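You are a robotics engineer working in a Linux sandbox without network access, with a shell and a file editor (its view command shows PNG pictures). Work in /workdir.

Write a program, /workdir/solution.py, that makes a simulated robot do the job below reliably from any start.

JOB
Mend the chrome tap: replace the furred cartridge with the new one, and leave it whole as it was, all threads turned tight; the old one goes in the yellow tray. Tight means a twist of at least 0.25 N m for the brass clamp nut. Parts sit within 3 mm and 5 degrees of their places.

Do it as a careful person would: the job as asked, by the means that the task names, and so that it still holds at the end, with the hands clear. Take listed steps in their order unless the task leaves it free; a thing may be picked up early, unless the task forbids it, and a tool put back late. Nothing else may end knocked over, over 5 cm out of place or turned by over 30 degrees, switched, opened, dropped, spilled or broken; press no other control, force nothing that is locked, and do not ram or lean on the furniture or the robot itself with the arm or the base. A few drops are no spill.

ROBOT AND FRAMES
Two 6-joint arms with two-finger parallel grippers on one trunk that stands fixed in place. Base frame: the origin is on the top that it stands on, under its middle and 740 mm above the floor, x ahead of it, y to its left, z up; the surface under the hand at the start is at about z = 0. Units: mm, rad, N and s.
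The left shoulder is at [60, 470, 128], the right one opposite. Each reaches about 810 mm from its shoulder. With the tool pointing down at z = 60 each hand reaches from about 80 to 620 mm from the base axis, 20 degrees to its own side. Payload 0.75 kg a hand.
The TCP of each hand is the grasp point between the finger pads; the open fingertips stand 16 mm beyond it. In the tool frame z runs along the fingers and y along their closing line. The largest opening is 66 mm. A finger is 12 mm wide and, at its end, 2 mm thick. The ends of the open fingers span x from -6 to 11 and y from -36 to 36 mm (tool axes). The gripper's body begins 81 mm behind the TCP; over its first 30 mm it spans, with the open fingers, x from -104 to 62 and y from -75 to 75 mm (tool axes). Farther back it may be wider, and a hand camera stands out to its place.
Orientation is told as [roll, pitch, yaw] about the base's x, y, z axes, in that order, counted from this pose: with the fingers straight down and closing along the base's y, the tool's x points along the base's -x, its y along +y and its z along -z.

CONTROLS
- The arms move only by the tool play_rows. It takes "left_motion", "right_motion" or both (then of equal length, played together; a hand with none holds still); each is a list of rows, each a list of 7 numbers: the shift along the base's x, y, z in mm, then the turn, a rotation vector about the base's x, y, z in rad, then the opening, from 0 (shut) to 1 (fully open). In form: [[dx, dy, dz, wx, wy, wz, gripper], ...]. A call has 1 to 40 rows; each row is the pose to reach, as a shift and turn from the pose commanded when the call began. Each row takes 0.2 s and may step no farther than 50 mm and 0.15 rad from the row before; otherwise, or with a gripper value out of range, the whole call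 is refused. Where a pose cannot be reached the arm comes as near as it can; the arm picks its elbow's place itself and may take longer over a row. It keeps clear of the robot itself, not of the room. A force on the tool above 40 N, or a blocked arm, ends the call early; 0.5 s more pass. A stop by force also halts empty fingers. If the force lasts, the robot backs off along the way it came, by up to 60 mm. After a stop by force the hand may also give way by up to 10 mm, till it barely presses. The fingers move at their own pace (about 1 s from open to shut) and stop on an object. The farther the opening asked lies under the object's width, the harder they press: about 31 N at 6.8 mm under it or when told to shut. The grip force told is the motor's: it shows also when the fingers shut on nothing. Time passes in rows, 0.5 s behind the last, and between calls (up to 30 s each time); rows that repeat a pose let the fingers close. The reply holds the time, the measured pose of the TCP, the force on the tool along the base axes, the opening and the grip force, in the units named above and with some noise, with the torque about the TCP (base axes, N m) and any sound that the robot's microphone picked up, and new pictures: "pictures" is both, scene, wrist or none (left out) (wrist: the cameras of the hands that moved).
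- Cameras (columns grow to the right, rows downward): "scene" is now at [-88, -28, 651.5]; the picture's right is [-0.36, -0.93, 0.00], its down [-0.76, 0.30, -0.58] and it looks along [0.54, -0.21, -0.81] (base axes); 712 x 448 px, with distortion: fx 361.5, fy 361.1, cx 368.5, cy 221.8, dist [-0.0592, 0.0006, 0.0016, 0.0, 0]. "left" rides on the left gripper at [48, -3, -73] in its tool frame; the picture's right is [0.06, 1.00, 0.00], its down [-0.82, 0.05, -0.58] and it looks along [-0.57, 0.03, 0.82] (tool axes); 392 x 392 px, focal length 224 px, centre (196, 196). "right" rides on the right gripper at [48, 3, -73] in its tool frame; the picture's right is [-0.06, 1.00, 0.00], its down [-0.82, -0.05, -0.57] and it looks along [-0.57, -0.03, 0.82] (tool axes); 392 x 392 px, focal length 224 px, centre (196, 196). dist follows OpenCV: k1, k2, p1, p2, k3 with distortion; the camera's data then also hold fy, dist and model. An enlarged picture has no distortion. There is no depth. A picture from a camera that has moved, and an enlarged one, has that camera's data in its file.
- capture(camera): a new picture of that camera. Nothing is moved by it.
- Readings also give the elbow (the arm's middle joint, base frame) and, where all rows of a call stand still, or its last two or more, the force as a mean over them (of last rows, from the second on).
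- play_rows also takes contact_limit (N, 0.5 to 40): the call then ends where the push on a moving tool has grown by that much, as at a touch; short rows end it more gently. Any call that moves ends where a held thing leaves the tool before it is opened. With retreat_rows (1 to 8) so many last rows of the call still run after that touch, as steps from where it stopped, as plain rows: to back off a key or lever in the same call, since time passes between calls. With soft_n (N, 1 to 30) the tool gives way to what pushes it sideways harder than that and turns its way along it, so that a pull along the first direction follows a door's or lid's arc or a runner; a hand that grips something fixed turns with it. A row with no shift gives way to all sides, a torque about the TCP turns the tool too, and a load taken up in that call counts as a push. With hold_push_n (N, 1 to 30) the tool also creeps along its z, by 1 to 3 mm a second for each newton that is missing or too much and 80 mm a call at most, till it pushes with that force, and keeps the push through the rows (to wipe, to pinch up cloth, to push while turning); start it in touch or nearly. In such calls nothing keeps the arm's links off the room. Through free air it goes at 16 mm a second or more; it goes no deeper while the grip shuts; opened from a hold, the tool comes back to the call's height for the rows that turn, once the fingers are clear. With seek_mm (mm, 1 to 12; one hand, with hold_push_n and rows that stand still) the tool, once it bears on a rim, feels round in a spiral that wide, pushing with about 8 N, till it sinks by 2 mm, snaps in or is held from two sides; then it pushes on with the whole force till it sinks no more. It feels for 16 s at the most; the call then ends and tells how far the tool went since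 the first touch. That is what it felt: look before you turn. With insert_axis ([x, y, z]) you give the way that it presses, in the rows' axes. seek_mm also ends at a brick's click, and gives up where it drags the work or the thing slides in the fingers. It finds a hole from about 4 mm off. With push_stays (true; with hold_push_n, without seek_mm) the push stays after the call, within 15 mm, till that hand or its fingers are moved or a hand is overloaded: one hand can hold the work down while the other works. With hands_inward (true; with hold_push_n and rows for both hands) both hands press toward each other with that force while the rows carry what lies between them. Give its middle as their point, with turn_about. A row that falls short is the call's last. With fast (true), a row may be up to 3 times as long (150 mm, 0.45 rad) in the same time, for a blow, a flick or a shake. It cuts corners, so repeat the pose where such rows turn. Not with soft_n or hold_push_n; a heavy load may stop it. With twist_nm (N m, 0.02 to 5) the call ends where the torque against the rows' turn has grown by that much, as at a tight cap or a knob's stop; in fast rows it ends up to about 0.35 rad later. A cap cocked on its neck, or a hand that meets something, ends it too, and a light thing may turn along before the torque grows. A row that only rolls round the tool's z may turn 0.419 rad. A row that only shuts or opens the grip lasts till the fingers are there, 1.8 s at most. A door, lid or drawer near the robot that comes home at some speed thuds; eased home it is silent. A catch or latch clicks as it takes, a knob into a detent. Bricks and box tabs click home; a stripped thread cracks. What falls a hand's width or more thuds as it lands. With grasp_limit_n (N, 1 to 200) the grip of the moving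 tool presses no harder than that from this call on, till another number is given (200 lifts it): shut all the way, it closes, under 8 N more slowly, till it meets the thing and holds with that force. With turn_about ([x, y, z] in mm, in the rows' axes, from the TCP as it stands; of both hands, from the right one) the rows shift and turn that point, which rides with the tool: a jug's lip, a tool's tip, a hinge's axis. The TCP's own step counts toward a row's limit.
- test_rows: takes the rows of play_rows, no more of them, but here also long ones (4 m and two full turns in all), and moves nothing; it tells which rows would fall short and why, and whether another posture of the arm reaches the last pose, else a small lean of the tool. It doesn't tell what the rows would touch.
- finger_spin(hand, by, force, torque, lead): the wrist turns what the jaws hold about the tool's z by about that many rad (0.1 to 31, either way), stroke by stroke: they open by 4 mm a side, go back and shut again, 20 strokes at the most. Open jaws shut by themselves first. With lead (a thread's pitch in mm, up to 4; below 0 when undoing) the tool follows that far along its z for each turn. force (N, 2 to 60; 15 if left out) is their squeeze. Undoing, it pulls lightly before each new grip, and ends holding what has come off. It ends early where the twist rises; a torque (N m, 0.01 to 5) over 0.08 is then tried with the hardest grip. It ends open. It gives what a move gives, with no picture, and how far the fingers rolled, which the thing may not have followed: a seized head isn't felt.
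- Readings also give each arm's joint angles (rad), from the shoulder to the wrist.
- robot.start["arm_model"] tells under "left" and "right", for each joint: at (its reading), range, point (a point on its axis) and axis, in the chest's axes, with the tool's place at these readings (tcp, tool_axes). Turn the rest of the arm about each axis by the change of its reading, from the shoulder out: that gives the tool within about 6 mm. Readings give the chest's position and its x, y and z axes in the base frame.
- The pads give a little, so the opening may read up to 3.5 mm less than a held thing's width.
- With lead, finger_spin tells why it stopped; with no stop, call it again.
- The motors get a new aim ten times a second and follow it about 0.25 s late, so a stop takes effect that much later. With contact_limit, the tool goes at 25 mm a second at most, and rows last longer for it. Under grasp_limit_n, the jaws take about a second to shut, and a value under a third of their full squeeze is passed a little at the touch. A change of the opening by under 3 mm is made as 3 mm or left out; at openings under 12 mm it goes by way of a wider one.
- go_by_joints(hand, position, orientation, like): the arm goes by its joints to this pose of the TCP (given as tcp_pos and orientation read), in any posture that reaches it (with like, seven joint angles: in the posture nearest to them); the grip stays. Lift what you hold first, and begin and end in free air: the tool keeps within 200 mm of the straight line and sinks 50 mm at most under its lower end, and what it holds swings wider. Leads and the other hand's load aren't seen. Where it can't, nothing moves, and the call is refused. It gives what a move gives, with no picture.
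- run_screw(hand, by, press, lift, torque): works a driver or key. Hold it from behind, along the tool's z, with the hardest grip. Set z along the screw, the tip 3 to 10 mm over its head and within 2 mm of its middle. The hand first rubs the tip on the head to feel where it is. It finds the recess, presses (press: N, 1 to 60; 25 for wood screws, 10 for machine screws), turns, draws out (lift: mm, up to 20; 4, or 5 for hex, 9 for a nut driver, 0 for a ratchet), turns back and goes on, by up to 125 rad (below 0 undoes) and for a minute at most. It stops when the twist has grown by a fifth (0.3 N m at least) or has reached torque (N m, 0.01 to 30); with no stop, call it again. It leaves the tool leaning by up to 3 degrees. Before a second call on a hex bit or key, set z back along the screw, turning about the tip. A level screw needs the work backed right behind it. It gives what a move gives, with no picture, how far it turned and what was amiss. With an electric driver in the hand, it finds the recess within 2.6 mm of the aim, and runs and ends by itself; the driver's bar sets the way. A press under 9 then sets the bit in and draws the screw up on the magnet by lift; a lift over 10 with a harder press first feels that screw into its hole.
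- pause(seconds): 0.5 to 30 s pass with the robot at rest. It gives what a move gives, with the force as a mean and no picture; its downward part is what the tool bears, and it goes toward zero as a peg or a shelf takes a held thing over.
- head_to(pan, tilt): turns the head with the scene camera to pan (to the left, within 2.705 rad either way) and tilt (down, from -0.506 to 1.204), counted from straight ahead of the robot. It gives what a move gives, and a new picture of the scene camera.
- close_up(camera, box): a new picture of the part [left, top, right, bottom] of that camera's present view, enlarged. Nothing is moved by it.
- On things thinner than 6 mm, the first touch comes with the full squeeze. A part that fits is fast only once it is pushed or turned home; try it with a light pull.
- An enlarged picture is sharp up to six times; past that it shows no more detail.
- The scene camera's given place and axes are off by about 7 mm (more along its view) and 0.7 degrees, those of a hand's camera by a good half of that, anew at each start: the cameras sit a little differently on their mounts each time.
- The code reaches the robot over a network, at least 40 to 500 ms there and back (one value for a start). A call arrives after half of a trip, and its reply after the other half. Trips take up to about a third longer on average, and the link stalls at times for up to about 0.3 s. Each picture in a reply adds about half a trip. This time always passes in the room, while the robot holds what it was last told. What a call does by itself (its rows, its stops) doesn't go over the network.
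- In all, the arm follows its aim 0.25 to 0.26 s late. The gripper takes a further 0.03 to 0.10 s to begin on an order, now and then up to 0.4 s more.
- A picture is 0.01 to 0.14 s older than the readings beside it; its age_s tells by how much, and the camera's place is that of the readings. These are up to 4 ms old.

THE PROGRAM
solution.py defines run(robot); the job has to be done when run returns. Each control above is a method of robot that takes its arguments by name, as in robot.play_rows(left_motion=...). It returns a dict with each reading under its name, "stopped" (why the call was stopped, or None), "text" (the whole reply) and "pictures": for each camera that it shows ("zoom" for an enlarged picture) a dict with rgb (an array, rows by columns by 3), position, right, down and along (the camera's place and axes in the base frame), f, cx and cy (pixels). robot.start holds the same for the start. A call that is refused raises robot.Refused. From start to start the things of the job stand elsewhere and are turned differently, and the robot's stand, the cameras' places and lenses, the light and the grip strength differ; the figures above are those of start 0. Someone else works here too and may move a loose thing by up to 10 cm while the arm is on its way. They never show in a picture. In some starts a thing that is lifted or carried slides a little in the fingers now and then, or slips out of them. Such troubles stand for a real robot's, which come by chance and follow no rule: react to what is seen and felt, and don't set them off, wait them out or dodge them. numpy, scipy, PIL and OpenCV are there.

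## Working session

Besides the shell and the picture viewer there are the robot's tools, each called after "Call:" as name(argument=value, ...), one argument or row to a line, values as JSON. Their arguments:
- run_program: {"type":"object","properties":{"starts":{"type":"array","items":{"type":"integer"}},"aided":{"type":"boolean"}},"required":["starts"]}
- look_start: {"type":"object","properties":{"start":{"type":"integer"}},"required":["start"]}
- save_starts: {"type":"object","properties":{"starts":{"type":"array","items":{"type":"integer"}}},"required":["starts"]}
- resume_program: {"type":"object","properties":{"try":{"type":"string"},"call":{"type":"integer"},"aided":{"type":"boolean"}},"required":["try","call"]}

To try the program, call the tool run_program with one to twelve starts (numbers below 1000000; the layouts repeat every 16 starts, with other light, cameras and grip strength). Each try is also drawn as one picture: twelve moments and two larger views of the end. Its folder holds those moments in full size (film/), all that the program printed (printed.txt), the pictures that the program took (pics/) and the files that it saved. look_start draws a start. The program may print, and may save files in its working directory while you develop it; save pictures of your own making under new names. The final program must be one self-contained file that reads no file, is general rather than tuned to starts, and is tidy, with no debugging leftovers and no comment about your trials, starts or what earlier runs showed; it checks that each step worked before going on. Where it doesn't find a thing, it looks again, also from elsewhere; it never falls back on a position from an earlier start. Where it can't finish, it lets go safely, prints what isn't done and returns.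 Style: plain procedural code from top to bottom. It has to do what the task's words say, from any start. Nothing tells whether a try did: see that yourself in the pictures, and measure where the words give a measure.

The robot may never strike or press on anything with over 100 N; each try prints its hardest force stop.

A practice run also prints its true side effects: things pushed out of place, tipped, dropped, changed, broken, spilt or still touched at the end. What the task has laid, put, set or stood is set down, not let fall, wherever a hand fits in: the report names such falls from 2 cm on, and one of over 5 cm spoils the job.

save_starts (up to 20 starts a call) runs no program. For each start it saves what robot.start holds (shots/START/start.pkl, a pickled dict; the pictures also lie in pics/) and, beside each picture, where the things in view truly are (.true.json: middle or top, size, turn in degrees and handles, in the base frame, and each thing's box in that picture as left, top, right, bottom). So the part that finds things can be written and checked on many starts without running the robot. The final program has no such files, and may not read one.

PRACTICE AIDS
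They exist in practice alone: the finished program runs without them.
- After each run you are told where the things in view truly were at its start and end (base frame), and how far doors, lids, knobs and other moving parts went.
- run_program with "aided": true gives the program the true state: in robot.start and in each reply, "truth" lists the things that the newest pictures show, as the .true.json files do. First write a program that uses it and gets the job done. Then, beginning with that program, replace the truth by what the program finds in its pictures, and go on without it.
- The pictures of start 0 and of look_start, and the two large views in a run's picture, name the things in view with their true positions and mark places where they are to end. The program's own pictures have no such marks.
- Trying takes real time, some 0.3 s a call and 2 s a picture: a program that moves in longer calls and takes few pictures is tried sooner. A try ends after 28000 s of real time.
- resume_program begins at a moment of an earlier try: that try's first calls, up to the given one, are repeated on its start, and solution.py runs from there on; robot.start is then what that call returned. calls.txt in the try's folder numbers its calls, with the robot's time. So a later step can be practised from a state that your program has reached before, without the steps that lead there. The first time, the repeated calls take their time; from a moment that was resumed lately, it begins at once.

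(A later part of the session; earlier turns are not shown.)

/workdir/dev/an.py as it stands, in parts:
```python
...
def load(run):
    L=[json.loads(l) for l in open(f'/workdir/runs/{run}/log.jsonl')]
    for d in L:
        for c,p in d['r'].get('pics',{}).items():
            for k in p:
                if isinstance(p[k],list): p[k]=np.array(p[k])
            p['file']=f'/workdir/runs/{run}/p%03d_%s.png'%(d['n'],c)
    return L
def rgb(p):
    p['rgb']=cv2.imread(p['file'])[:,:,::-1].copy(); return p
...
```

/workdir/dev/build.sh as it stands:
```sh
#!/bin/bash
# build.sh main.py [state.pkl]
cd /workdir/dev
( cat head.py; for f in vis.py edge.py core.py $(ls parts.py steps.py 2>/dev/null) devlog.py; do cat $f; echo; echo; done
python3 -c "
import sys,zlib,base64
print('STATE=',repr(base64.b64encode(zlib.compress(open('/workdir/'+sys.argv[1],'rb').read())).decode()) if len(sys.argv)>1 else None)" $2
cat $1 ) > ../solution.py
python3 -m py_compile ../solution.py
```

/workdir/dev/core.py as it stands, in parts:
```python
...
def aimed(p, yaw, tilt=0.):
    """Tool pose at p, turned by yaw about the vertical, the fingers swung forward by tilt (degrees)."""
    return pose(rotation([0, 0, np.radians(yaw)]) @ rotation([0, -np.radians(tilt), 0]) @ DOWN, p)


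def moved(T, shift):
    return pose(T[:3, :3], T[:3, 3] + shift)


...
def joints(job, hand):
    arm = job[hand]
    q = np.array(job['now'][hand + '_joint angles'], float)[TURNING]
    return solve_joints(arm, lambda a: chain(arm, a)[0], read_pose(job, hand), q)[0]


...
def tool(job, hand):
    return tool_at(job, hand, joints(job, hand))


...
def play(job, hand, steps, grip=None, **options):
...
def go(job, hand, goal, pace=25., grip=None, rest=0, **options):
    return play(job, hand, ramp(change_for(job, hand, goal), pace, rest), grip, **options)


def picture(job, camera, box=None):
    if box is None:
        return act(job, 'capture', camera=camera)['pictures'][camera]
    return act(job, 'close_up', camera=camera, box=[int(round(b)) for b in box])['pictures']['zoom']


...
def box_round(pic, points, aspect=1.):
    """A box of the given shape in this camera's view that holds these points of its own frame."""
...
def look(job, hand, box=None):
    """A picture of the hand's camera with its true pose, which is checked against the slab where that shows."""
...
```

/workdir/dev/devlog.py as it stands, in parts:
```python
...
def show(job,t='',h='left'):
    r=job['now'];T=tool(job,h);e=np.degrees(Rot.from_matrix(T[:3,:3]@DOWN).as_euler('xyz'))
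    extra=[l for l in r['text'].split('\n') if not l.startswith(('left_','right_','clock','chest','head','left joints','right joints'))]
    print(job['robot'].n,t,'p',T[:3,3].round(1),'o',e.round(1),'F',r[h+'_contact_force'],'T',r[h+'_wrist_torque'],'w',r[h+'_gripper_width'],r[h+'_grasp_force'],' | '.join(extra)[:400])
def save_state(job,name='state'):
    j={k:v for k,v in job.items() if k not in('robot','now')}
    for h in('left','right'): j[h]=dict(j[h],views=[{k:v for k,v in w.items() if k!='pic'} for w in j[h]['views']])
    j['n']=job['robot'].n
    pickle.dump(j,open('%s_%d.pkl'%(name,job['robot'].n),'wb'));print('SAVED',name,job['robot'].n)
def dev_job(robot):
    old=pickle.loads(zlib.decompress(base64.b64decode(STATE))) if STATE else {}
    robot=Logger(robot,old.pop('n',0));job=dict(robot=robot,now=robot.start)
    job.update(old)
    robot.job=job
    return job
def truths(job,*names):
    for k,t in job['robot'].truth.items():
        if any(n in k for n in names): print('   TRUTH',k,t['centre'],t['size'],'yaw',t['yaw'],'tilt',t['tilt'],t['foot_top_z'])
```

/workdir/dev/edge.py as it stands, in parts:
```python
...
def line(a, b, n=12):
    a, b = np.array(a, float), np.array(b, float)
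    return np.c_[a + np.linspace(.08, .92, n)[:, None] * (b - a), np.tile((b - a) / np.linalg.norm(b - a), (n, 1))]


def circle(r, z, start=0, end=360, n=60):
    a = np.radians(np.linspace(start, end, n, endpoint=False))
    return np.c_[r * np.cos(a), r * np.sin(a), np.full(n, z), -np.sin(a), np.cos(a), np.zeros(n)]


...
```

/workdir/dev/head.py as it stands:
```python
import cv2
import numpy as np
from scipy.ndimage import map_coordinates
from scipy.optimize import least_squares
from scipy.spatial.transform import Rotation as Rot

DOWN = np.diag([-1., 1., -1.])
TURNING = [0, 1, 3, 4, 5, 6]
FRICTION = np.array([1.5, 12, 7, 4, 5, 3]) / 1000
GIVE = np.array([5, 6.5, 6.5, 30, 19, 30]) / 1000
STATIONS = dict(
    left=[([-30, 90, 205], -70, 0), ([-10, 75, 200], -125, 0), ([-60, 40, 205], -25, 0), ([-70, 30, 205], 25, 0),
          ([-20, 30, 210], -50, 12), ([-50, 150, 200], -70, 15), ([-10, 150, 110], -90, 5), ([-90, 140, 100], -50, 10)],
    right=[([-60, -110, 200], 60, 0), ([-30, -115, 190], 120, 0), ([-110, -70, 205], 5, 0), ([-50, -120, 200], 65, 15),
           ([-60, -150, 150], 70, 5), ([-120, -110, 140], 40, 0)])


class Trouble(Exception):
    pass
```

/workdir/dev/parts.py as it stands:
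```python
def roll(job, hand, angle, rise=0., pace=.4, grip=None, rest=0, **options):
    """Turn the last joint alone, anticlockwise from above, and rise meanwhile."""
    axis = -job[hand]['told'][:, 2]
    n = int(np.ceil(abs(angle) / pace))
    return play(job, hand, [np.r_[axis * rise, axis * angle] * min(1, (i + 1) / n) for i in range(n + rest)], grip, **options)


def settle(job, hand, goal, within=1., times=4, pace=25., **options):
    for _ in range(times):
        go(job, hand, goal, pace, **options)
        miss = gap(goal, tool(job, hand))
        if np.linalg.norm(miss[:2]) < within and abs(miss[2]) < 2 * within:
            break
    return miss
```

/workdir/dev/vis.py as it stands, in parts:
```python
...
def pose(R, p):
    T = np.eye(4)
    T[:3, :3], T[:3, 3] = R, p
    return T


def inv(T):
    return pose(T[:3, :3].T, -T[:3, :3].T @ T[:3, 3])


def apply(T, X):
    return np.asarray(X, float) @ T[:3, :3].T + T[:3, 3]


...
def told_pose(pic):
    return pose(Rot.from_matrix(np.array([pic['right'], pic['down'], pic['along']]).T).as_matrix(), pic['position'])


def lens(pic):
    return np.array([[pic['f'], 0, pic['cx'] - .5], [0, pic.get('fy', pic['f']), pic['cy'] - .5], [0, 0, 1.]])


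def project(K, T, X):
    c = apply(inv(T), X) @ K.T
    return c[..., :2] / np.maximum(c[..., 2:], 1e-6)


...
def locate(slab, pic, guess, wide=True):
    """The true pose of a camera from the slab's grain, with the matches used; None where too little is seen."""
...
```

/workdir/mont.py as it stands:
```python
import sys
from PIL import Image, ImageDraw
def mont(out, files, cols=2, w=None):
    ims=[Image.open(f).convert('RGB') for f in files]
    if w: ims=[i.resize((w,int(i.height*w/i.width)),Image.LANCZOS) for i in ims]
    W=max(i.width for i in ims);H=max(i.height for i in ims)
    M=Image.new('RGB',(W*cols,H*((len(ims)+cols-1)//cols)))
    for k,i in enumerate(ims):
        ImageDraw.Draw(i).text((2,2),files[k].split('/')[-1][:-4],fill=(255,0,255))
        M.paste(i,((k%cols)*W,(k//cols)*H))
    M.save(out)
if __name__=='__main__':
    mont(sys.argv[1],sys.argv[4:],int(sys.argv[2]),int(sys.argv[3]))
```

```bash
cd /workdir/dev
cat >> parts.py <<'E'


PADS = 4.


def over(xy, z, yaw, tilt=0., pads=PADS):
    """Tool pose that has the middle of the pads over xy."""
    return aimed([xy[0], xy[1], z], yaw, tilt) @ pose(np.eye(3), [-pads, 0, 0])


def heading(T):
    return np.degrees(np.arctan2(-T[0, 1], T[1, 1]))


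def grip(job, hand, opening):
    play(job, hand, [np.zeros(6)], opening)
    return job['now'][hand + '_gripper_width']


def approach(job, hand, goal, step=14.):
    """Go straight up or down to the goal in short legs, righting the course after each."""
    for leg in range(int(np.ceil(abs(tool(job, hand)[2, 3] - goal[2, 3]) / step)), 0, -1):
        rest = (tool(job, hand)[2, 3] - goal[2, 3]) * (leg - 1) / leg
        go(job, hand, moved(goal, [0, 0, rest]), 7)
E
cat > e9.py <<'E'
def park(job,xy,z,name):
    go(job,'left',over([xy[0]/2-20,110],195,-35),30)
    go(job,'left',over(xy,z+30,-35),30,rest=1);show(job)
    go(job,'left',over(xy,z+8,-35),8);show(job)
    go(job,'left',over(xy,z-6,-35),4,contact_limit=10);show(job,'down');picture(job,'left');truths(job,name)
    grip(job,'left',1);go(job,'left',over(xy,z+50,-35),15);look(job,'left');truths(job,name)
    go(job,'left',over([-30,100],190,-35),30)
def run(robot):
    job=dev_job(robot)
    park(job,[-60,200],33,'lever')
    go(job,'left',over([0,0],180,-35),rest=1);look(job,'left');approach(job,'left',over([0,0],129,-35));show(job)
    grip(job,'left',0);approach(job,'left',over([0,0],194,-35),22);show(job)
    park(job,[30,200],37,'shroud')
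    go(job,'left',over([0,0],180,-35,0,0),rest=1);look(job,'left');approach(job,'left',over([0,0],133,-35,0,0));show(job)
    save_state(job)
    for k in range(4):
        roll(job,'left',-2.6-joints(job,'left')[5]);show(job,'back')
        settle(job,'left',over([0,0],131+1.3*k,heading(tool(job,'left')),0,0),pace=5,times=3);show(job,'settled')
        grip(job,'left',0)
        roll(job,'left',5.2,1.25);show(job,'turned');picture(job,'left');truths(job,'nut','tap body')
        if k<3: grip(job,'left',.85)
    save_state(job)
    y=heading(tool(job,'left'))
    approach(job,'left',over([0,0],192,y,0,0));show(job);look(job,'left');truths(job,'nut','ring');save_state(job)
E
./build.sh e9.py runs/015_start2/state_51.pkl; python3 - <<'E'
import pickle
j=pickle.load(open('/workdir/runs/015_start2/state_51.pkl','rb'));j['n']=53;pickle.dump(j,open('/workdir/runs/017_start2/state_53.pkl','wb'))
E
./build.sh e9.py runs/017_start2/state_53.pkl
```

```text
(no output)
```

Call:
resume_program(
  try="017_start2",
  call=53,
  aided=true,
)

```text
start 2: the program ran to its end; ended at 168 s after 69 calls; force stops 0; side effects: tp nut is still touched; picture: runs/018_start2/film.png
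truly, at the start (base frame, mm): new cartridge middle [485.0, -90.0, 49.0], turned -7.0 degrees; chrome shroud middle [390.0, 40.0, 120.0], turned -90.0 degrees; chrome tap lever middle [357.0, 40.0, 152.0], turned -90.0 degrees; yellow tray top [250.0, -175.0, 13.0], turned -90.0 degrees; yellow tray middle [250.0, -175.0, 24.0], turned -90.0 degrees; mixer tap body middle [344.0, 40.0, 62.0], turned -90.0 degrees; green work shorts middle [111.0, 795.0, 33.0], its own corners (two of the hem, then the upper outer ends) [[59.0, 803.0, 1.0], [64.0, 686.0, 1.0], [172.0, 672.0, 3.0], [199.0, 821.0, 3.0]], the middle of its top edge [127.0, 716.0, 1.0], 18% lying open; plumbing job board middle [350.0, 40.0, 14.0], turned -90.0 degrees; tap leaflet middle [620.0, 40.0, 133.0], turned -90.0 degrees
truly, at the end (base frame, mm): new cartridge middle [485.0, -90.0, 49.0], turned -7.0 degrees; red thrust ring middle [390.0, 40.0, 125.0], turned -49.0 degrees; brass clamp nut middle [389.0, 41.0, 179.0], turned 20.0 degrees; chrome shroud middle [421.0, 239.0, 28.0], turned -90.0 degrees; chrome tap lever middle [300.0, 235.0, 22.0], turned -89.0 degrees; furred cartridge middle [390.0, 40.0, 118.0], turned -90.0 degrees; yellow tray top [250.0, -175.0, 13.0], turned -90.0 degrees; mixer tap body middle [343.0, 40.0, 62.0], turned -90.0 degrees; plumbing job board middle [350.0, 40.0, 14.0], turned -90.0 degrees; yellow tray middle [250.0, -175.0, 24.0], turned -90.0 degrees; tap leaflet middle [620.0, 40.0, 133.0], turned -90.0 degrees
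 133.1] o [ -0.1   0.3 -35.5] F [12.8, -15.0, 3.7] T [0.31, 0.12, -0.03] w 65.7 0.0 
SAVED state 88
89 back p [ -1.1   0.9 130.2] o [ -0.3   0.1 160.1] F [6.6, -7.5, -0.9] T [-0.17, -0.07, 0.01] w 65.7 0.1 
92 settled p [  0.5   0.6 134.3] o [  0.1   0.2 159.9] F [-2.9, 4.3, -1.5] T [-0.04, -0.13, -0.02] w 65.7 0.0 
94 turned p [  0.9   0.3 135.7] o [ 0.2  0.6 97.8] F [10.9, -12.9, 10.5] T [0.33, 0.36, -0.04] w 39.9 32.1 
   TRUTH mixer tap body [344.0, 40.0, 62.0] [180.0, 223.0, 105.0] yaw -90.0 tilt 0 [9.0, 114.0]
   TRUTH brass clamp nut [390.0, 40.0, 121.0] [42.0, 42.0, 27.0] yaw -156.0 tilt 0 [107.0, 134.0]
97 back p [  3.1   1.2 132.2] o [  0.2   0.  160.5] F [3.4, -4.4, 0.9] T [-0.05, -0.01, -0.03] w 55.9 0.1 
99 settled p [ -0.5   0.7 131.6] o [ -0.1  -0.4 160.3] F [-6.1, 8.8, -4.4] T [-0.29, -0.18, 0.0] w 55.9 0.0 
101 turned p [  0.7   1.5 135. ] o [-0.1 -0.  98.2] F [-1.5, 3.0, 0.5] T [-0.22, -0.52, -0.03] w 39.9 32.9 
   TRUTH mixer tap body [344.0, 40.0, 62.0] [180.0, 223.0, 105.0] yaw -90.0 tilt 0 [9.0, 114.0]
   TRUTH brass clamp nut [390.0, 40.0, 122.0] [42.0, 42.0, 27.0] yaw 142.0 tilt 0 [108.0, 135.0]
104 back p [ -0.9  -0.8 135.4] o [ -0.1   0.1 160.1] F [-0.7, 0.8, -2.1] T [-0.19, -0.07, 0.02] w 55.9 0.0 
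107 settled p [  0.2   1.3 133.7] o [ -0.3  -0.  159.9] F [-8.4, 9.6, -5.5] T [-0.31, -0.08, 0.0] w 55.9 0.1 
109 turned p [  0.8   0.7 135.4] o [ 0.3  0.2 97.6] F [-1.4, 1.0, -0.3] T [-0.32, -0.17, -0.02] w 40.0 32.6 
   TRUTH mixer tap body [344.0, 40.0, 62.0] [180.0, 223.0, 105.0] yaw -90.0 tilt 0 [9.0, 114.0]
   TRUTH brass clamp nut [390.0, 40.0, 123.0] [42.0, 42.0, 27.0] yaw 81.0 tilt 0 [110.0, 137.0]
112 back p [  2.3   1.1 134.4] o [ -0.1   0.1 160.5] F [6.4, -8.4, 1.1] T [-0.13, -0.08, 0.04] w 56.0 0.0 
113 settled p [  0.5   0.2 133.3] o [ -0.3  -0.1 159.9] F [5.9, -6.8, -0.8] T [0.04, -0.07, 0.01] w 56.0 0.1 
115 turned p [  0.8  -0.2 134.2] o [ 0.4  0.  97.6] F [6.5, -7.0, 0.9] T [-0.06, -0.04, 0.03] w 40.0 31.9 
   TRUTH mixer tap body [343.0, 40.0, 62.0] [180.0, 223.0, 105.0] yaw -90.0 tilt 0 [9.0, 114.0]
   TRUTH brass clamp nut [390.0, 40.0, 124.0] [42.0, 42.0, 27.0] yaw 20.0 tilt 1 [110.0, 138.0]
SAVED state 116
121  p [ -0.1   0.4 189.6] o [ 0.1 -0.5 97.5] F [-11.8, 14.2, -5.8] T [-0.27, -0.13, 0.02] w 40.0 31.8 
   TRUTH brass clamp nut [389.0, 41.0, 179.0] [42.0, 42.0, 27.0] yaw 20.0 tilt 1 [165.0, 193.0]
   TRUTH red thrust ring [390.0, 40.0, 125.0] [32.0, 32.0, 9.0] yaw -49.0 tilt 0 [120.0, 129.0]
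SAVED state 122
```

```bash
cd /workdir/dev; head -16 ../runs/018_start2/printed.txt | cut -c1-250; python3 - <<'E'
s=open('e9.py').read()
s=s[:s.index('def run')]+'''def run(robot):
    job=dev_job(robot)
    y=heading(tool(job,'left'))
    go(job,'left',over([-20,60],195,y),30);roll(job,'left',-2.3)
    park(job,[-30,140],33.6,'nut')
    go(job,'left',over([0,0],180,-35),rest=1);look(job,'left');look(job,'left',[130,110,260,240]);approach(job,'left',over([0,0],138,-35));show(job);look(job,'left');save_state(job)
    grip(job,'left',0);show(job,'shut');look(job,'left',[130,110,260,240]);approach(job,'left',over([0,0],188,-35));show(job);look(job,'left');truths(job,'ring')
    park(job,[40,140],26,'ring')
    go(job,'left',over([0,0],180,-35),rest=1);look(job,'left');look(job,'left',[130,110,260,240]);approach(job,'left',over([0,0],141,-35));show(job);look(job,'left');save_state(job)
    grip(job,'left',0);show(job,'shut');look(job,'left',[130,110,260,240]);save_state(job)
    for z in (150,160,170,180,190): go(job,'left',over([0,0],z,-35),5);show(job);picture(job,'left');truths(job,'furred','body')
    look(job,'left');picture(job,'scene',[300,110,419,185]);save_state(job)
    go(job,'left',over([-10,60],192,-60),rest=1);look(job,'left');picture(job,'scene',[300,130,419,205]);save_state(job)
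'''
open('e9.py','w').write(s)
E
./build.sh e9.py runs/018_start2/state_122.pkl
```

```text
55  p [-60.2 199.9  63.3] o [ -0.   -0.2 -35.7] F [8.5, -6.0, -2.1] T [0.13, 0.29, 0.06] w 46.3 32.6 
56  p [-59.9 200.5  41. ] o [ -0.    0.3 -35.1] F [-0.7, 0.4, 1.2] T [0.1, 0.07, -0.03] w 46.3 32.1 
57 down p [-57.3 198.4  28. ] o [ -0.    0.2 -34.7] F [-1.4, 0.4, -2.3] T [-0.17, -0.38, 0.03] w 46.3 32.4 stopped in row 5 (left hand): the force on the tool changed by as much as was asked; the commanded pose now lies on the row's line, as far alon
   TRUTH chrome tap lever [301.0, 235.0, 22.0] [48.0, 114.0, 26.0] yaw -89.0 tilt 0 [9.0, 35.0]
   TRUTH chrome tap lever [301.0, 235.0, 22.0] [48.0, 114.0, 26.0] yaw -89.0 tilt 0 [9.0, 35.0]
68  p [  3.   -1.1 125.8] o [  0.1   0.4 -34.9] F [13.4, -14.5, 3.8] T [0.17, 0.29, -0.06] w 65.9 0.0 
73  p [  2.3  -1.  194.7] o [ -0.1  -0.2 -35.2] F [-6.8, 8.6, -3.1] T [-0.21, -0.17, 0.01] w 48.7 32.1 
75  p [ 30.8 200.9  77.4] o [ -0.6  -1.1 -35.4] F [2.8, -1.6, 4.8] T [0.21, 0.22, -0.05] w 48.7 33.1 
76  p [ 33.5 198.7  44.3] o [ -0.2   0.  -34.9] F [-0.9, 0.6, 3.1] T [0.06, 0.29, -0.02] w 48.7 33.1 
77 down p [ 33.8 197.7  31.4] o [ -0.1   0.1 -34.8] F [1.6, 0.1, 8.1] T [0.27, 0.31, 0.02] w 48.7 33.4 
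   TRUTH chrome shroud [421.0, 239.0, 28.0] [50.0, 50.0, 38.0] yaw -90.0 tilt 0 [9.0, 47.0]
   TRUTH chrome shroud [421.0, 239.0, 28.0] [50.0, 50.0, 38.0] yaw -90.0 tilt 0 [9.0, 47.0]
88  p [ -1.3  -0.8 133.1] o [ -0.1   0.3 -35.5] F [12.8, -15.0, 3.7] T [0.31, 0.12, -0.03] w 65.7 0.0 
SAVED state 88
89 back p [ -1.1   0.9 130.2] o [ -0.3   0.1 160.1] F [6.6, -7.5, -0.9] T [-0.17, -0.07, 0.01] w 65.7 0.1 
92 settled p [  0.5   0.6 134.3] o [  0.1   0.2 159.9] F [-2.9, 4.3, -1.5] T [-0.04, -0.13, -0.02] w 65.7 0.0 
```

Call:
resume_program(
  try="018_start2",
  call=122,
  aided=true,
)

```text
start 2: the program ran to its end; ended at 219 s after 58 calls; force stops 0; side effects: tp old is still touched; picture: runs/019_start2/film.png
truly, at the start (base frame, mm): new cartridge middle [485.0, -90.0, 49.0], turned -7.0 degrees; chrome shroud middle [390.0, 40.0, 120.0], turned -90.0 degrees; chrome tap lever middle [357.0, 40.0, 152.0], turned -90.0 degrees; yellow tray top [250.0, -175.0, 13.0], turned -90.0 degrees; yellow tray middle [250.0, -175.0, 24.0], turned -90.0 degrees; mixer tap body middle [344.0, 40.0, 62.0], turned -90.0 degrees; green work shorts middle [111.0, 795.0, 33.0], its own corners (two of the hem, then the upper outer ends) [[59.0, 803.0, 1.0], [64.0, 686.0, 1.0], [172.0, 672.0, 3.0], [199.0, 821.0, 3.0]], the middle of its top edge [127.0, 716.0, 1.0], 18% lying open; plumbing job board middle [350.0, 40.0, 14.0], turned -90.0 degrees; tap leaflet middle [620.0, 40.0, 133.0], turned -90.0 degrees
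truly, at the end (base frame, mm): new cartridge middle [485.0, -90.0, 49.0], turned -7.0 degrees; red thrust ring middle [432.0, 178.0, 14.0], turned -48.0 degrees; brass clamp nut middle [362.0, 178.0, 23.0], turned -112.0 degrees; chrome shroud middle [421.0, 239.0, 28.0], turned -90.0 degrees; chrome tap lever middle [300.0, 235.0, 22.0], turned -89.0 degrees; furred cartridge middle [382.0, 98.0, 174.0], turned -115.0 degrees; yellow tray top [250.0, -175.0, 13.0], turned -90.0 degrees; mixer tap body middle [343.0, 40.0, 62.0], turned -90.0 degrees; plumbing job board middle [350.0, 40.0, 14.0], turned -90.0 degrees; yellow tray middle [250.0, -175.0, 24.0], turned -90.0 degrees; tap leaflet middle [620.0, 40.0, 133.0], turned -90.0 degrees
39.0, 176.0] [32.0, 32.0, 9.0] yaw -48.0 tilt 1 [171.0, 180.0]
149  p [ 40.  142.   52.6] o [ -0.2   0.3 -35.4] F [1.4, -2.3, 4.9] T [0.23, 0.22, -0.05] w 30.0 32.9 
150  p [ 43.2 138.7  33.6] o [ -0.1   0.1 -34.6] F [0.5, -0.2, 3.1] T [0.1, 0.28, -0.02] w 30.0 32.7 
151 down p [ 43.3 137.4  25.7] o [  0.2   0.1 -35. ] F [1.0, -0.3, -1.1] T [-0.25, -0.15, 0.0] w 30.0 33.3 stopped in row 4 (left hand): the force on the tool changed by as much as was asked; the commanded pose now lies on the row's line, as far along as the tool got
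   TRUTH red thrust ring [432.0, 178.0, 15.0] [32.0, 32.0, 9.0] yaw -47.0 tilt 0 [10.0, 19.0]
   TRUTH red thrust ring [432.0, 178.0, 14.0] [32.0, 32.0, 9.0] yaw -48.0 tilt 0 [9.0, 18.0]
162  p [  1.9  -1.  139.4] o [  0.1   0.4 -35.2] F [16.5, -18.3, 4.6] T [0.28, 0.14, -0.03] w 65.9 0.0 
SAVED state 163
164 shut p [  1.8  -1.3 138.6] o [  0.2   0.3 -35.1] F [14.7, -17.5, 4.0] T [0.25, 0.12, 0.01] w 16.5 32.7 
SAVED state 165
166  p [  1.8  -1.3 153.8] o [ -0.1  -0.1 -35. ] F [-10.3, 12.0, -6.6] T [-0.14, -0.16, 0.01] w 16.5 31.9 
   TRUTH furred cartridge [390.0, 40.0, 134.0] [25.0, 25.0, 80.0] yaw -90.0 tilt 1 [94.0, 174.0]
   TRUTH mixer tap body [343.0, 40.0, 62.0] [180.0, 223.0, 105.0] yaw -90.0 tilt 0 [9.0, 114.0]
168  p [  2.   -1.9 161.1] o [  0.1   0.3 -35. ] F [-15.3, 18.3, -7.6] T [-0.13, 0.02, 0.02] w 16.5 32.7 
   TRUTH furred cartridge [390.0, 40.0, 141.0] [25.0, 25.0, 80.0] yaw -90.0 tilt 0 [101.0, 181.0]
   TRUTH mixer tap body [343.0, 40.0, 62.0] [180.0, 223.0, 105.0] yaw -90.0 tilt 0 [9.0, 114.0]
170  p [  3.9  -3.7 171.1] o [ -0.1  -0.  -35. ] F [-9.2, 11.2, -5.4] T [-0.19, -0.09, -0.01] w 16.5 32.8 
   TRUTH furred cartridge [392.0, 38.0, 151.0] [25.0, 25.0, 80.0] yaw -90.0 tilt 1 [111.0, 191.0]
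   TRUTH mixer tap body [343.0, 40.0, 62.0] [180.0, 223.0, 105.0] yaw -90.0 tilt 0 [9.0, 114.0]
172  p [  3.8  -3.5 180.6] o [ -0.1  -0.3 -34.9] F [-11.6, 14.4, -7.5] T [-0.29, -0.11, -0.01] w 16.5 32.7 
   TRUTH furred cartridge [392.0, 38.0, 160.0] [25.0, 25.0, 80.0] yaw -90.0 tilt 1 [120.0, 200.0]
   TRUTH mixer tap body [343.0, 40.0, 62.0] [180.0, 223.0, 105.0] yaw -90.0 tilt 0 [9.0, 114.0]
174  p [  4.2  -3.6 188.6] o [ -0.   -0.1 -34.8] F [-7.5, 7.2, -2.4] T [-0.21, -0.2, 0.02] w 16.5 33.1 
   TRUTH furred cartridge [392.0, 38.0, 169.0] [25.0, 25.0, 80.0] yaw -90.0 tilt 1 [129.0, 209.0]
   TRUTH mixer tap body [343.0, 40.0, 62.0] [180.0, 223.0, 105.0] yaw -90.0 tilt 0 [9.0, 114.0]
SAVED state 177
SAVED state 180
```

```bash
cd /workdir; head -14 runs/019_start2/printed.txt | cut -c1-200; ls runs/019_start2/*.png | tr '\n' ' '; cd runs/019_start2; python3 ../../mont.py ../../pics/a.png 4 392 p133_zoom.png p138_left.png p141_zoom.png p147_left.png p158_zoom.png p165_zoom.png p176_left.png p179_left.png p155_left.png p177_zoom.png p180_zoom.png 2>&1 | tail -1
```

```text
126  p [-31.8 141.4  66.2] o [  0.   -0.2 -35.4] F [1.7, -2.3, 4.4] T [0.24, 0.22, -0.06] w 40.0 32.3 
127  p [-27.4 139.2  38. ] o [  0.1   0.5 -35.2] F [-0.7, 0.6, 2.4] T [0.25, 0.21, -0.03] w 40.0 32.2 
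128 down p [-26.2 138.4  32.2] o [  0.    0.1 -35. ] F [-1.0, -1.0, -0.8] T [-0.2, -0.32, -0.04] w 40.0 31.9 stopped in row 4 (left hand): the force on the tool changed by as much as was asked; the co
   TRUTH brass clamp nut [362.0, 178.0, 23.0] [42.0, 42.0, 27.0] yaw -112.0 tilt 0 [9.0, 36.0]
   TRUTH brass clamp nut [362.0, 178.0, 23.0] [42.0, 42.0, 27.0] yaw -112.0 tilt 0 [9.0, 36.0]
139  p [  1.6  -0.8 135.4] o [  0.    0.2 -35.1] F [16.1, -19.7, 3.9] T [0.25, 0.15, -0.07] w 65.9 0.1 
SAVED state 140
141 shut p [  1.6  -0.3 135.5] o [  0.    0.3 -34.7] F [15.7, -18.8, 3.4] T [0.27, 0.14, -0.03] w 30.0 33.0 
146  p [  3.1  -2.1 186.3] o [ -0.1  -0.1 -35.1] F [-11.2, 12.7, -7.0] T [-0.25, -0.18, 0.0] w 30.0 33.1 
   TRUTH red thrust ring [392.0, 39.0, 176.0] [32.0, 32.0, 9.0] yaw -48.0 tilt 1 [171.0, 180.0]
149  p [ 40.  142.   52.6] o [ -0.2   0.3 -35.4] F [1.4, -2.3, 4.9] T [0.23, 0.22, -0.05] w 30.0 32.9 
150  p [ 43.2 138.7  33.6] o [ -0.1   0.1 -34.6] F [0.5, -0.2, 3.1] T [0.1, 0.28, -0.02] w 30.0 32.7 
151 down p [ 43.3 137.4  25.7] o [  0.2   0.1 -35. ] F [1.0, -0.3, -1.1] T [-0.25, -0.15, 0.0] w 30.0 33.3 stopped in row 4 (left hand): the force on the tool changed by as much as was asked; the comm
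   TRUTH red thrust ring [432.0, 178.0, 15.0] [32.0, 32.0, 9.0] yaw -47.0 tilt 0 [10.0, 19.0]
runs/019_start2/film.png runs/019_start2/p122_left.png runs/019_start2/p129_left.png runs/019_start2/p132_left.png runs/019_start2/p135_left.png runs/019_start2/p136_zoom.png runs/019_start2/p140_left.png runs/019_start2/p142_zoom.png runs/019_start2/p147_left.png runs/019_start2/p152_left.png runs/019_start2/p155_left.png runs/019_start2/p158_left.png runs/019_start2/p159_zoom.png runs/019_start2/p163_left.png runs/019_start2/p165_zoom.png runs/019_start2/p167_left.png runs/019_start2/p169_left.png runs/019_start2/p171_left.png runs/019_start2/p173_left.png runs/019_start2/p175_left.png runs/019_start2/p176_left.png runs/019_start2/p177_zoom.png runs/019_start2/p179_left.png runs/019_start2/p180_zoom.png FileNotFoundError: [Errno 2] No such file or directory: 'p133_zoom.png'
```

```bash
cd /workdir/runs/019_start2; python3 ../../mont.py ../../pics/a.png 4 392 p136_zoom.png p140_left.png p142_zoom.png p147_left.png p159_zoom.png p165_zoom.png p176_left.png p179_left.png p155_left.png p177_zoom.png p180_zoom.png
```

```text
(no output)
```

View /workdir/pics/a.png

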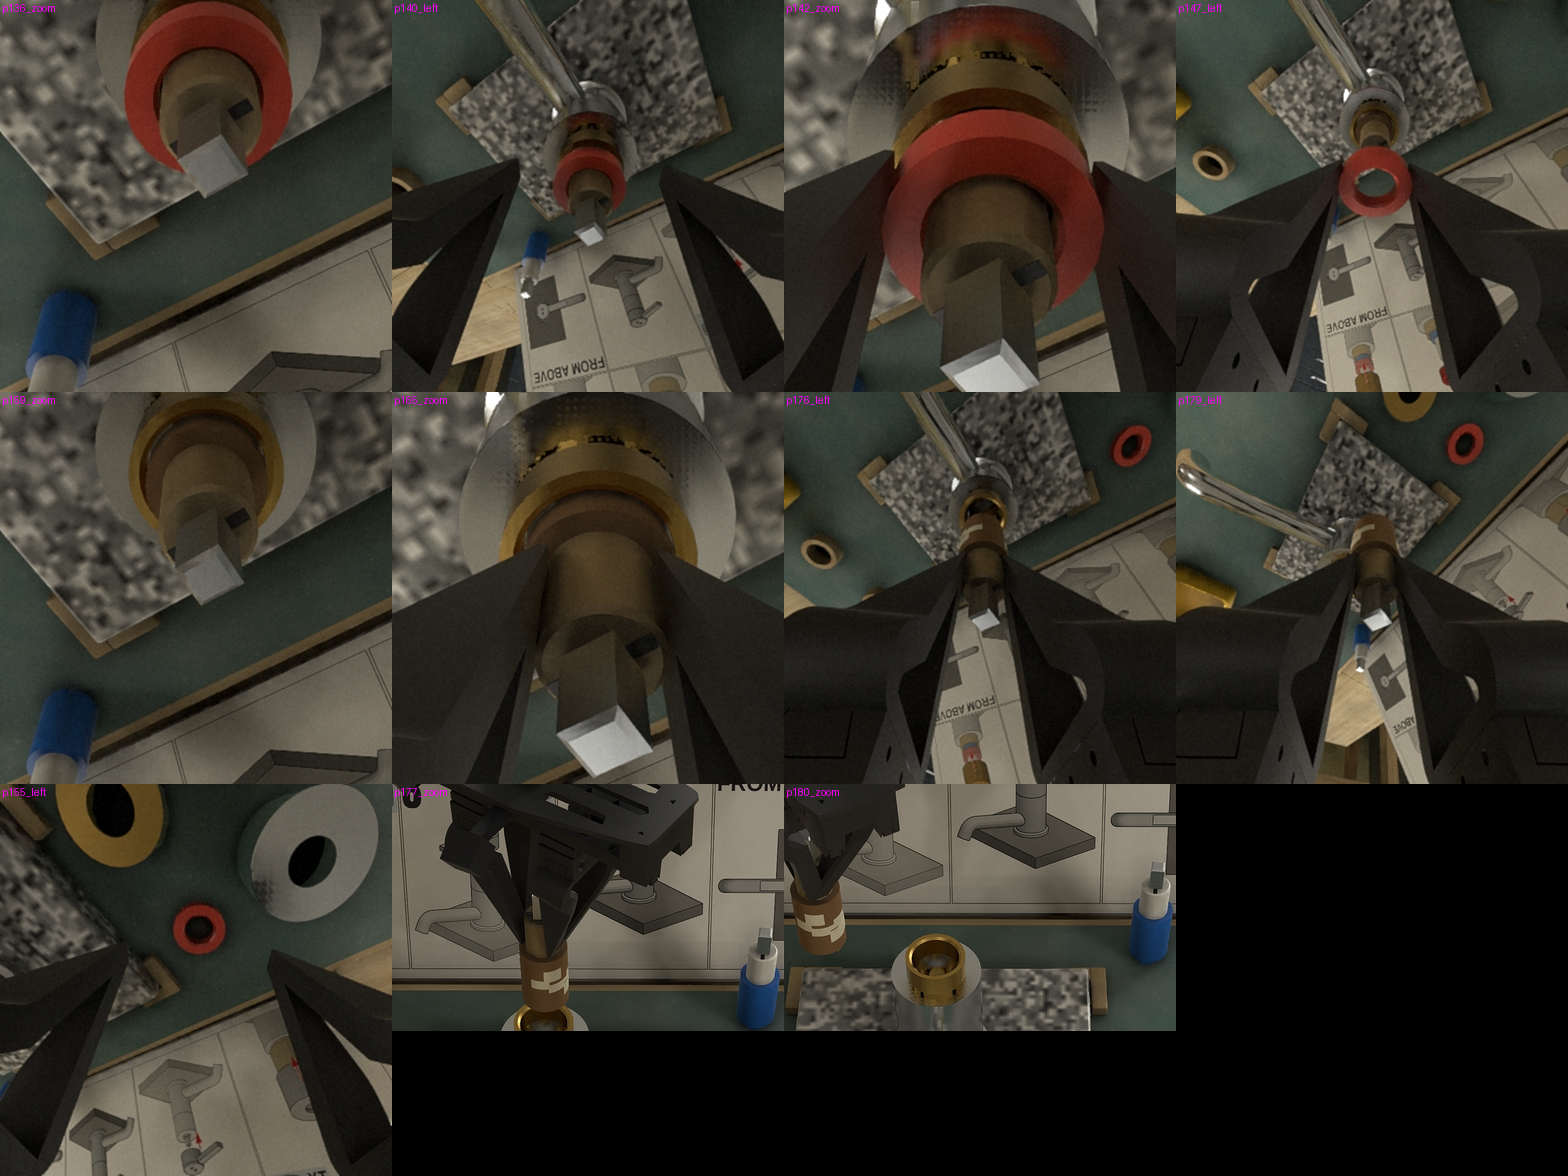

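```bash
cd /workdir/dev
cat > e10.py <<'E'
def zoom_on(job,p,half,cam='scene'):
    pic=picture(job,cam)
    c=apply(inv(job['base']@told_pose(pic)),[np.array(p)+[x,y,z] for x in(-half,half) for y in(-half,half) for z in(-half,half)])
    return picture(job,cam,box_round(pic,c,1.59 if cam=='scene' else 1))
def run(robot):
    job=dev_job(robot)
    go(job,'left',aimed([-120,150,250],-75,20),30)
    go(job,'left',aimed([-170,130,330],-100,60),30)
    go(job,'left',aimed([-190,110,380],-115,105),30,rest=2);show(job)
    zoom_on(job,apply(tool(job,'left'),[0,0,50]),30)
    roll(job,'left',1.57,rest=2);zoom_on(job,apply(tool(job,'left'),[0,0,50]),30);roll(job,'left',-1.57)
    go(job,'left',aimed([-170,130,330],-100,60),30)
    go(job,'left',aimed([-120,200,200],-60,0),30)
    for p,y,t in (([-55,-70,200],57,-10),([-45,-60,170],57,-20),([-60,-80,180],57,0)):
        try: go(job,'right',aimed(p,y,t),30,rest=2)
        except Trouble as e: print(e);continue
        pic=look(job,'right');c=project(lens(pic),pic['T'],[0,0,95]);print(c,pic['T'][:3,3])
        picture(job,'right',np.r_[c-45,c+45].clip(0,392))
    zoom_on(job,[0,0,100],30)
    zoom_on(job,[95,-130,50],40)
E
./build.sh e10.py runs/019_start2/state_180.pkl
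```

```text
(no output)
```

Call:
resume_program(
  try="019_start2",
  call=180,
  aided=true,
)

```text
start 2: the program ran to its end; ended at 236 s after 18 calls; force stops 0; side effects: tp old is still touched; picture: runs/020_start2/film.png
truly, at the start (base frame, mm): new cartridge middle [485.0, -90.0, 49.0], turned -7.0 degrees; chrome shroud middle [390.0, 40.0, 120.0], turned -90.0 degrees; chrome tap lever middle [357.0, 40.0, 152.0], turned -90.0 degrees; yellow tray top [250.0, -175.0, 13.0], turned -90.0 degrees; yellow tray middle [250.0, -175.0, 24.0], turned -90.0 degrees; mixer tap body middle [344.0, 40.0, 62.0], turned -90.0 degrees; green work shorts middle [111.0, 795.0, 33.0], its own corners (two of the hem, then the upper outer ends) [[59.0, 803.0, 1.0], [64.0, 686.0, 1.0], [172.0, 672.0, 3.0], [199.0, 821.0, 3.0]], the middle of its top edge [127.0, 716.0, 1.0], 18% lying open; plumbing job board middle [350.0, 40.0, 14.0], turned -90.0 degrees; tap leaflet middle [620.0, 40.0, 133.0], turned -90.0 degrees
truly, at the end (base frame, mm): new cartridge middle [485.0, -90.0, 49.0], turned -7.0 degrees; red thrust ring middle [432.0, 178.0, 14.0], turned -48.0 degrees; brass clamp nut middle [362.0, 178.0, 23.0], turned -112.0 degrees; chrome shroud middle [421.0, 239.0, 28.0], turned -90.0 degrees; chrome tap lever middle [300.0, 235.0, 22.0], turned -89.0 degrees; furred cartridge middle [265.0, 245.0, 179.0], turned -116.0 degrees; yellow tray top [250.0, -175.0, 13.0], turned -90.0 degrees; mixer tap body middle [343.0, 40.0, 62.0], turned -90.0 degrees; plumbing job board middle [350.0, 40.0, 14.0], turned -90.0 degrees; yellow tray middle [250.0, -175.0, 24.0], turned -90.0 degrees; tap leaflet middle [620.0, 40.0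, 133.0], turned -90.0 degrees
183  p [-186.1  107.1  378.3] o [-177.   -74.8   62.5] F [0.6, -0.3, 2.7] T [0.21, 0.0, 0.09] w 16.5 32.9 
the right hand cannot reach [-55. -70. 200.]
the right hand cannot reach [-45. -60. 170.]
[199.269 227.26 ] [ -85.549 -119.523  254.702]
```

```bash
cd /workdir/runs/020_start2; python3 ../../mont.py ../../pics/a.png 3 520 p*_zoom.png
```

```text
(no output)
```

View /workdir/pics/a.png

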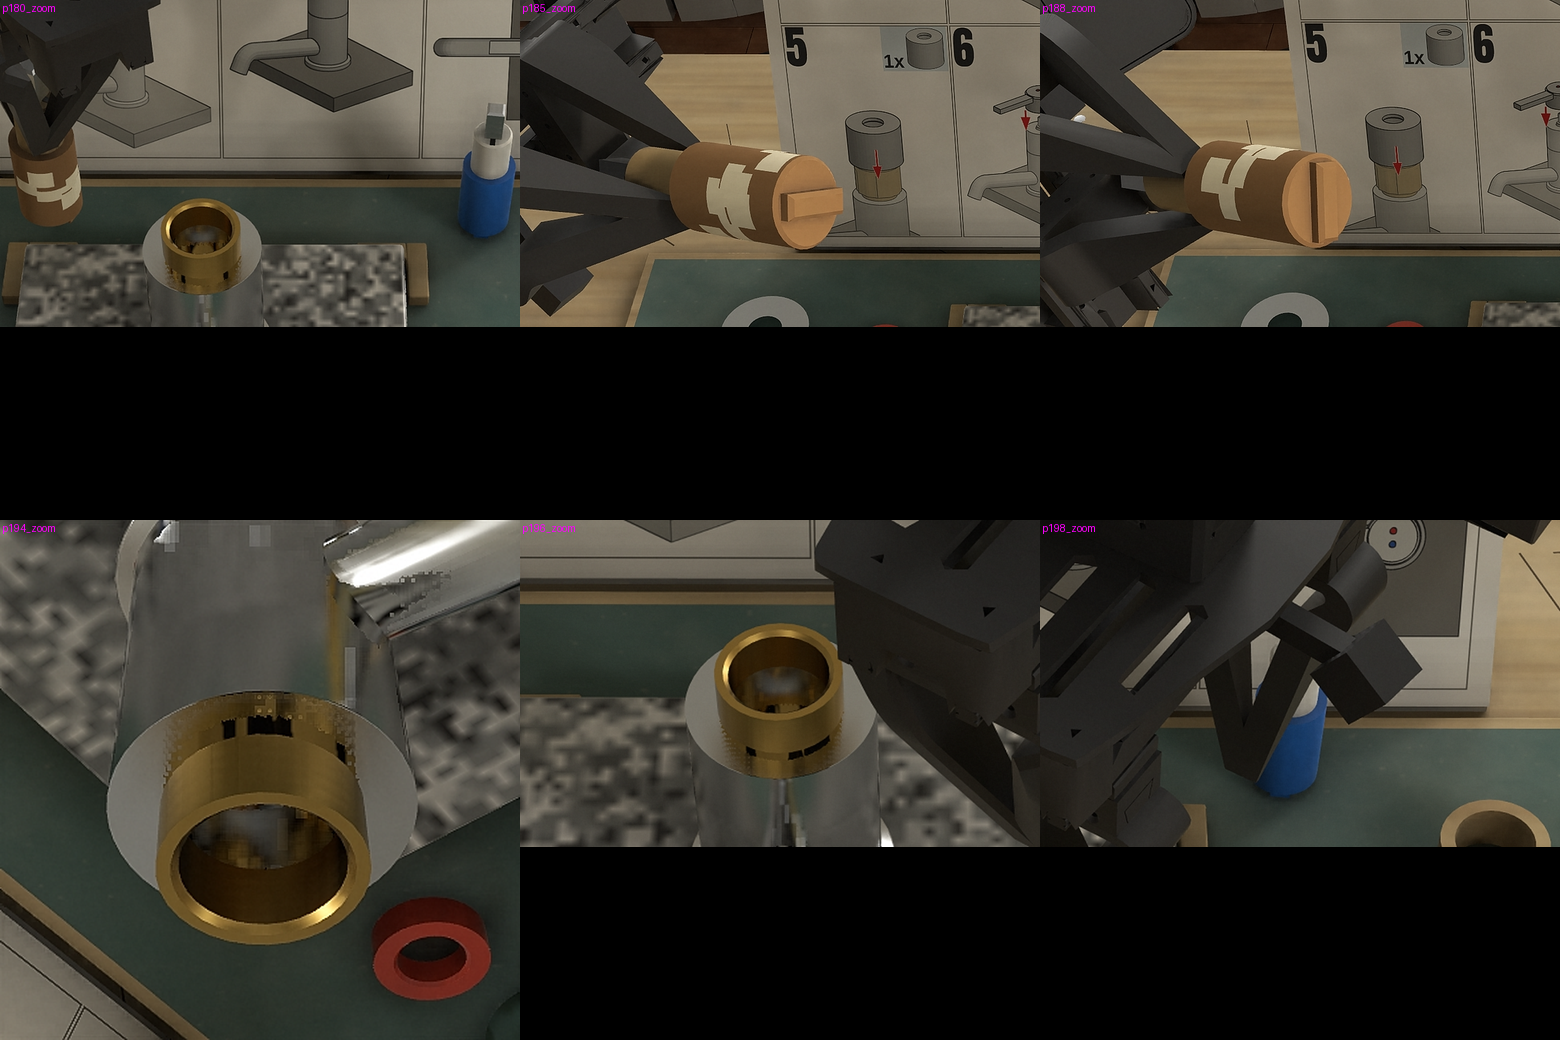

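```bash
cd /workdir/dev
cat > lab.py <<'E'
from an import *
import pickle,glob,os
for f in ('head','vis','edge','core','shapes','parts','steps'):
    if os.path.exists('/workdir/dev/%s.py'%f): exec(open('/workdir/dev/%s.py'%f).read())
def state(run):
    return pickle.load(open(sorted(glob.glob('/workdir/runs/%s/state_*.pkl'%run))[0],'rb'))
def shot(L,n,slab=None,hand='left'):
    d=[d for d in L if d['n']==n][0];p=rgb(list(d['r']['pics'].values())[0])
    p['tool']=np.array(d['x'][hand]);p['mount']=np.array(d['x'][hand+'_mount']);p['T']=p['tool']@p['mount'];p['width']=d['r'].get(hand+'_gripper_width')
    if slab:
        v=locate(slab,p,p['T'],False)
        if v and v['sigma']<.4: p['T']=v['T'];p['tool']=v['T']@inv(p['mount']);p['sigma']=v['sigma']
    return p
def overlay(p,pts,scale=2,col=(0,255,0),img=None):
    im=cv2.resize(p['rgb'][:,:,::-1],None,fx=scale,fy=scale,interpolation=cv2.INTER_CUBIC) if img is None else img
    for q in pts:
        if np.all(np.abs(q)<5000): cv2.circle(im,tuple(np.round(((q+.5)*scale-.5)*16).astype(int).tolist()),16,col,-1,cv2.LINE_AA,4)
    return im
def sheet(ims,cols,w=None,out='/workdir/pics/a.png'):
    if w: ims=[cv2.resize(i,(w,int(i.shape[0]*w/i.shape[1])),interpolation=cv2.INTER_AREA) for i in ims]
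    H=max(i.shape[0] for i in ims);W=max(i.shape[1] for i in ims);M=np.zeros((H*((len(ims)+cols-1)//cols),W*cols,3),np.uint8)
    for k,i in enumerate(ims): M[k//cols*H:k//cols*H+i.shape[0],k%cols*W:k%cols*W+i.shape[1]]=i
    cv2.imwrite(out,M)
E
cat > t16.py <<'E'
from lab import *
L=load('019_start2');slab=state('019_start2')['slab']
def sq(h,z,yaw=0):
    c=[(h,h),(-h,h),(-h,-h),(h,-h)];return np.vstack([line(c[i]+(z,),c[(i+1)%4]+(z,),8) for i in range(4)])
ims=[]
for n,out in ((136,[circle(16,129),circle(10,129),circle(9,139),sq(5,158)]),(159,[circle(16.5,114),circle(13.2,114),circle(12.5,120),circle(9,139),sq(5,158)]),(142,[circle(16,129),circle(16,120),circle(10,129),circle(9,139),sq(5,158)]),(165,[circle(16.5,114),circle(25,101),circle(12.5,120),circle(9,139),sq(5,158)])):
    p=shot(L,n,slab);print(n,p.get('sigma'),p['rgb'].shape)
    o=np.vstack(out);ims.append(overlay(p,project(lens(p),p['T'],o[:,:3])))
sheet(ims,2,700)
E
python3 t16.py
```

```text
136 0.36794193238267525 (392, 392, 3)
159 None (392, 392, 3)
142 None (392, 392, 3)
165 None (392, 392, 3)
```

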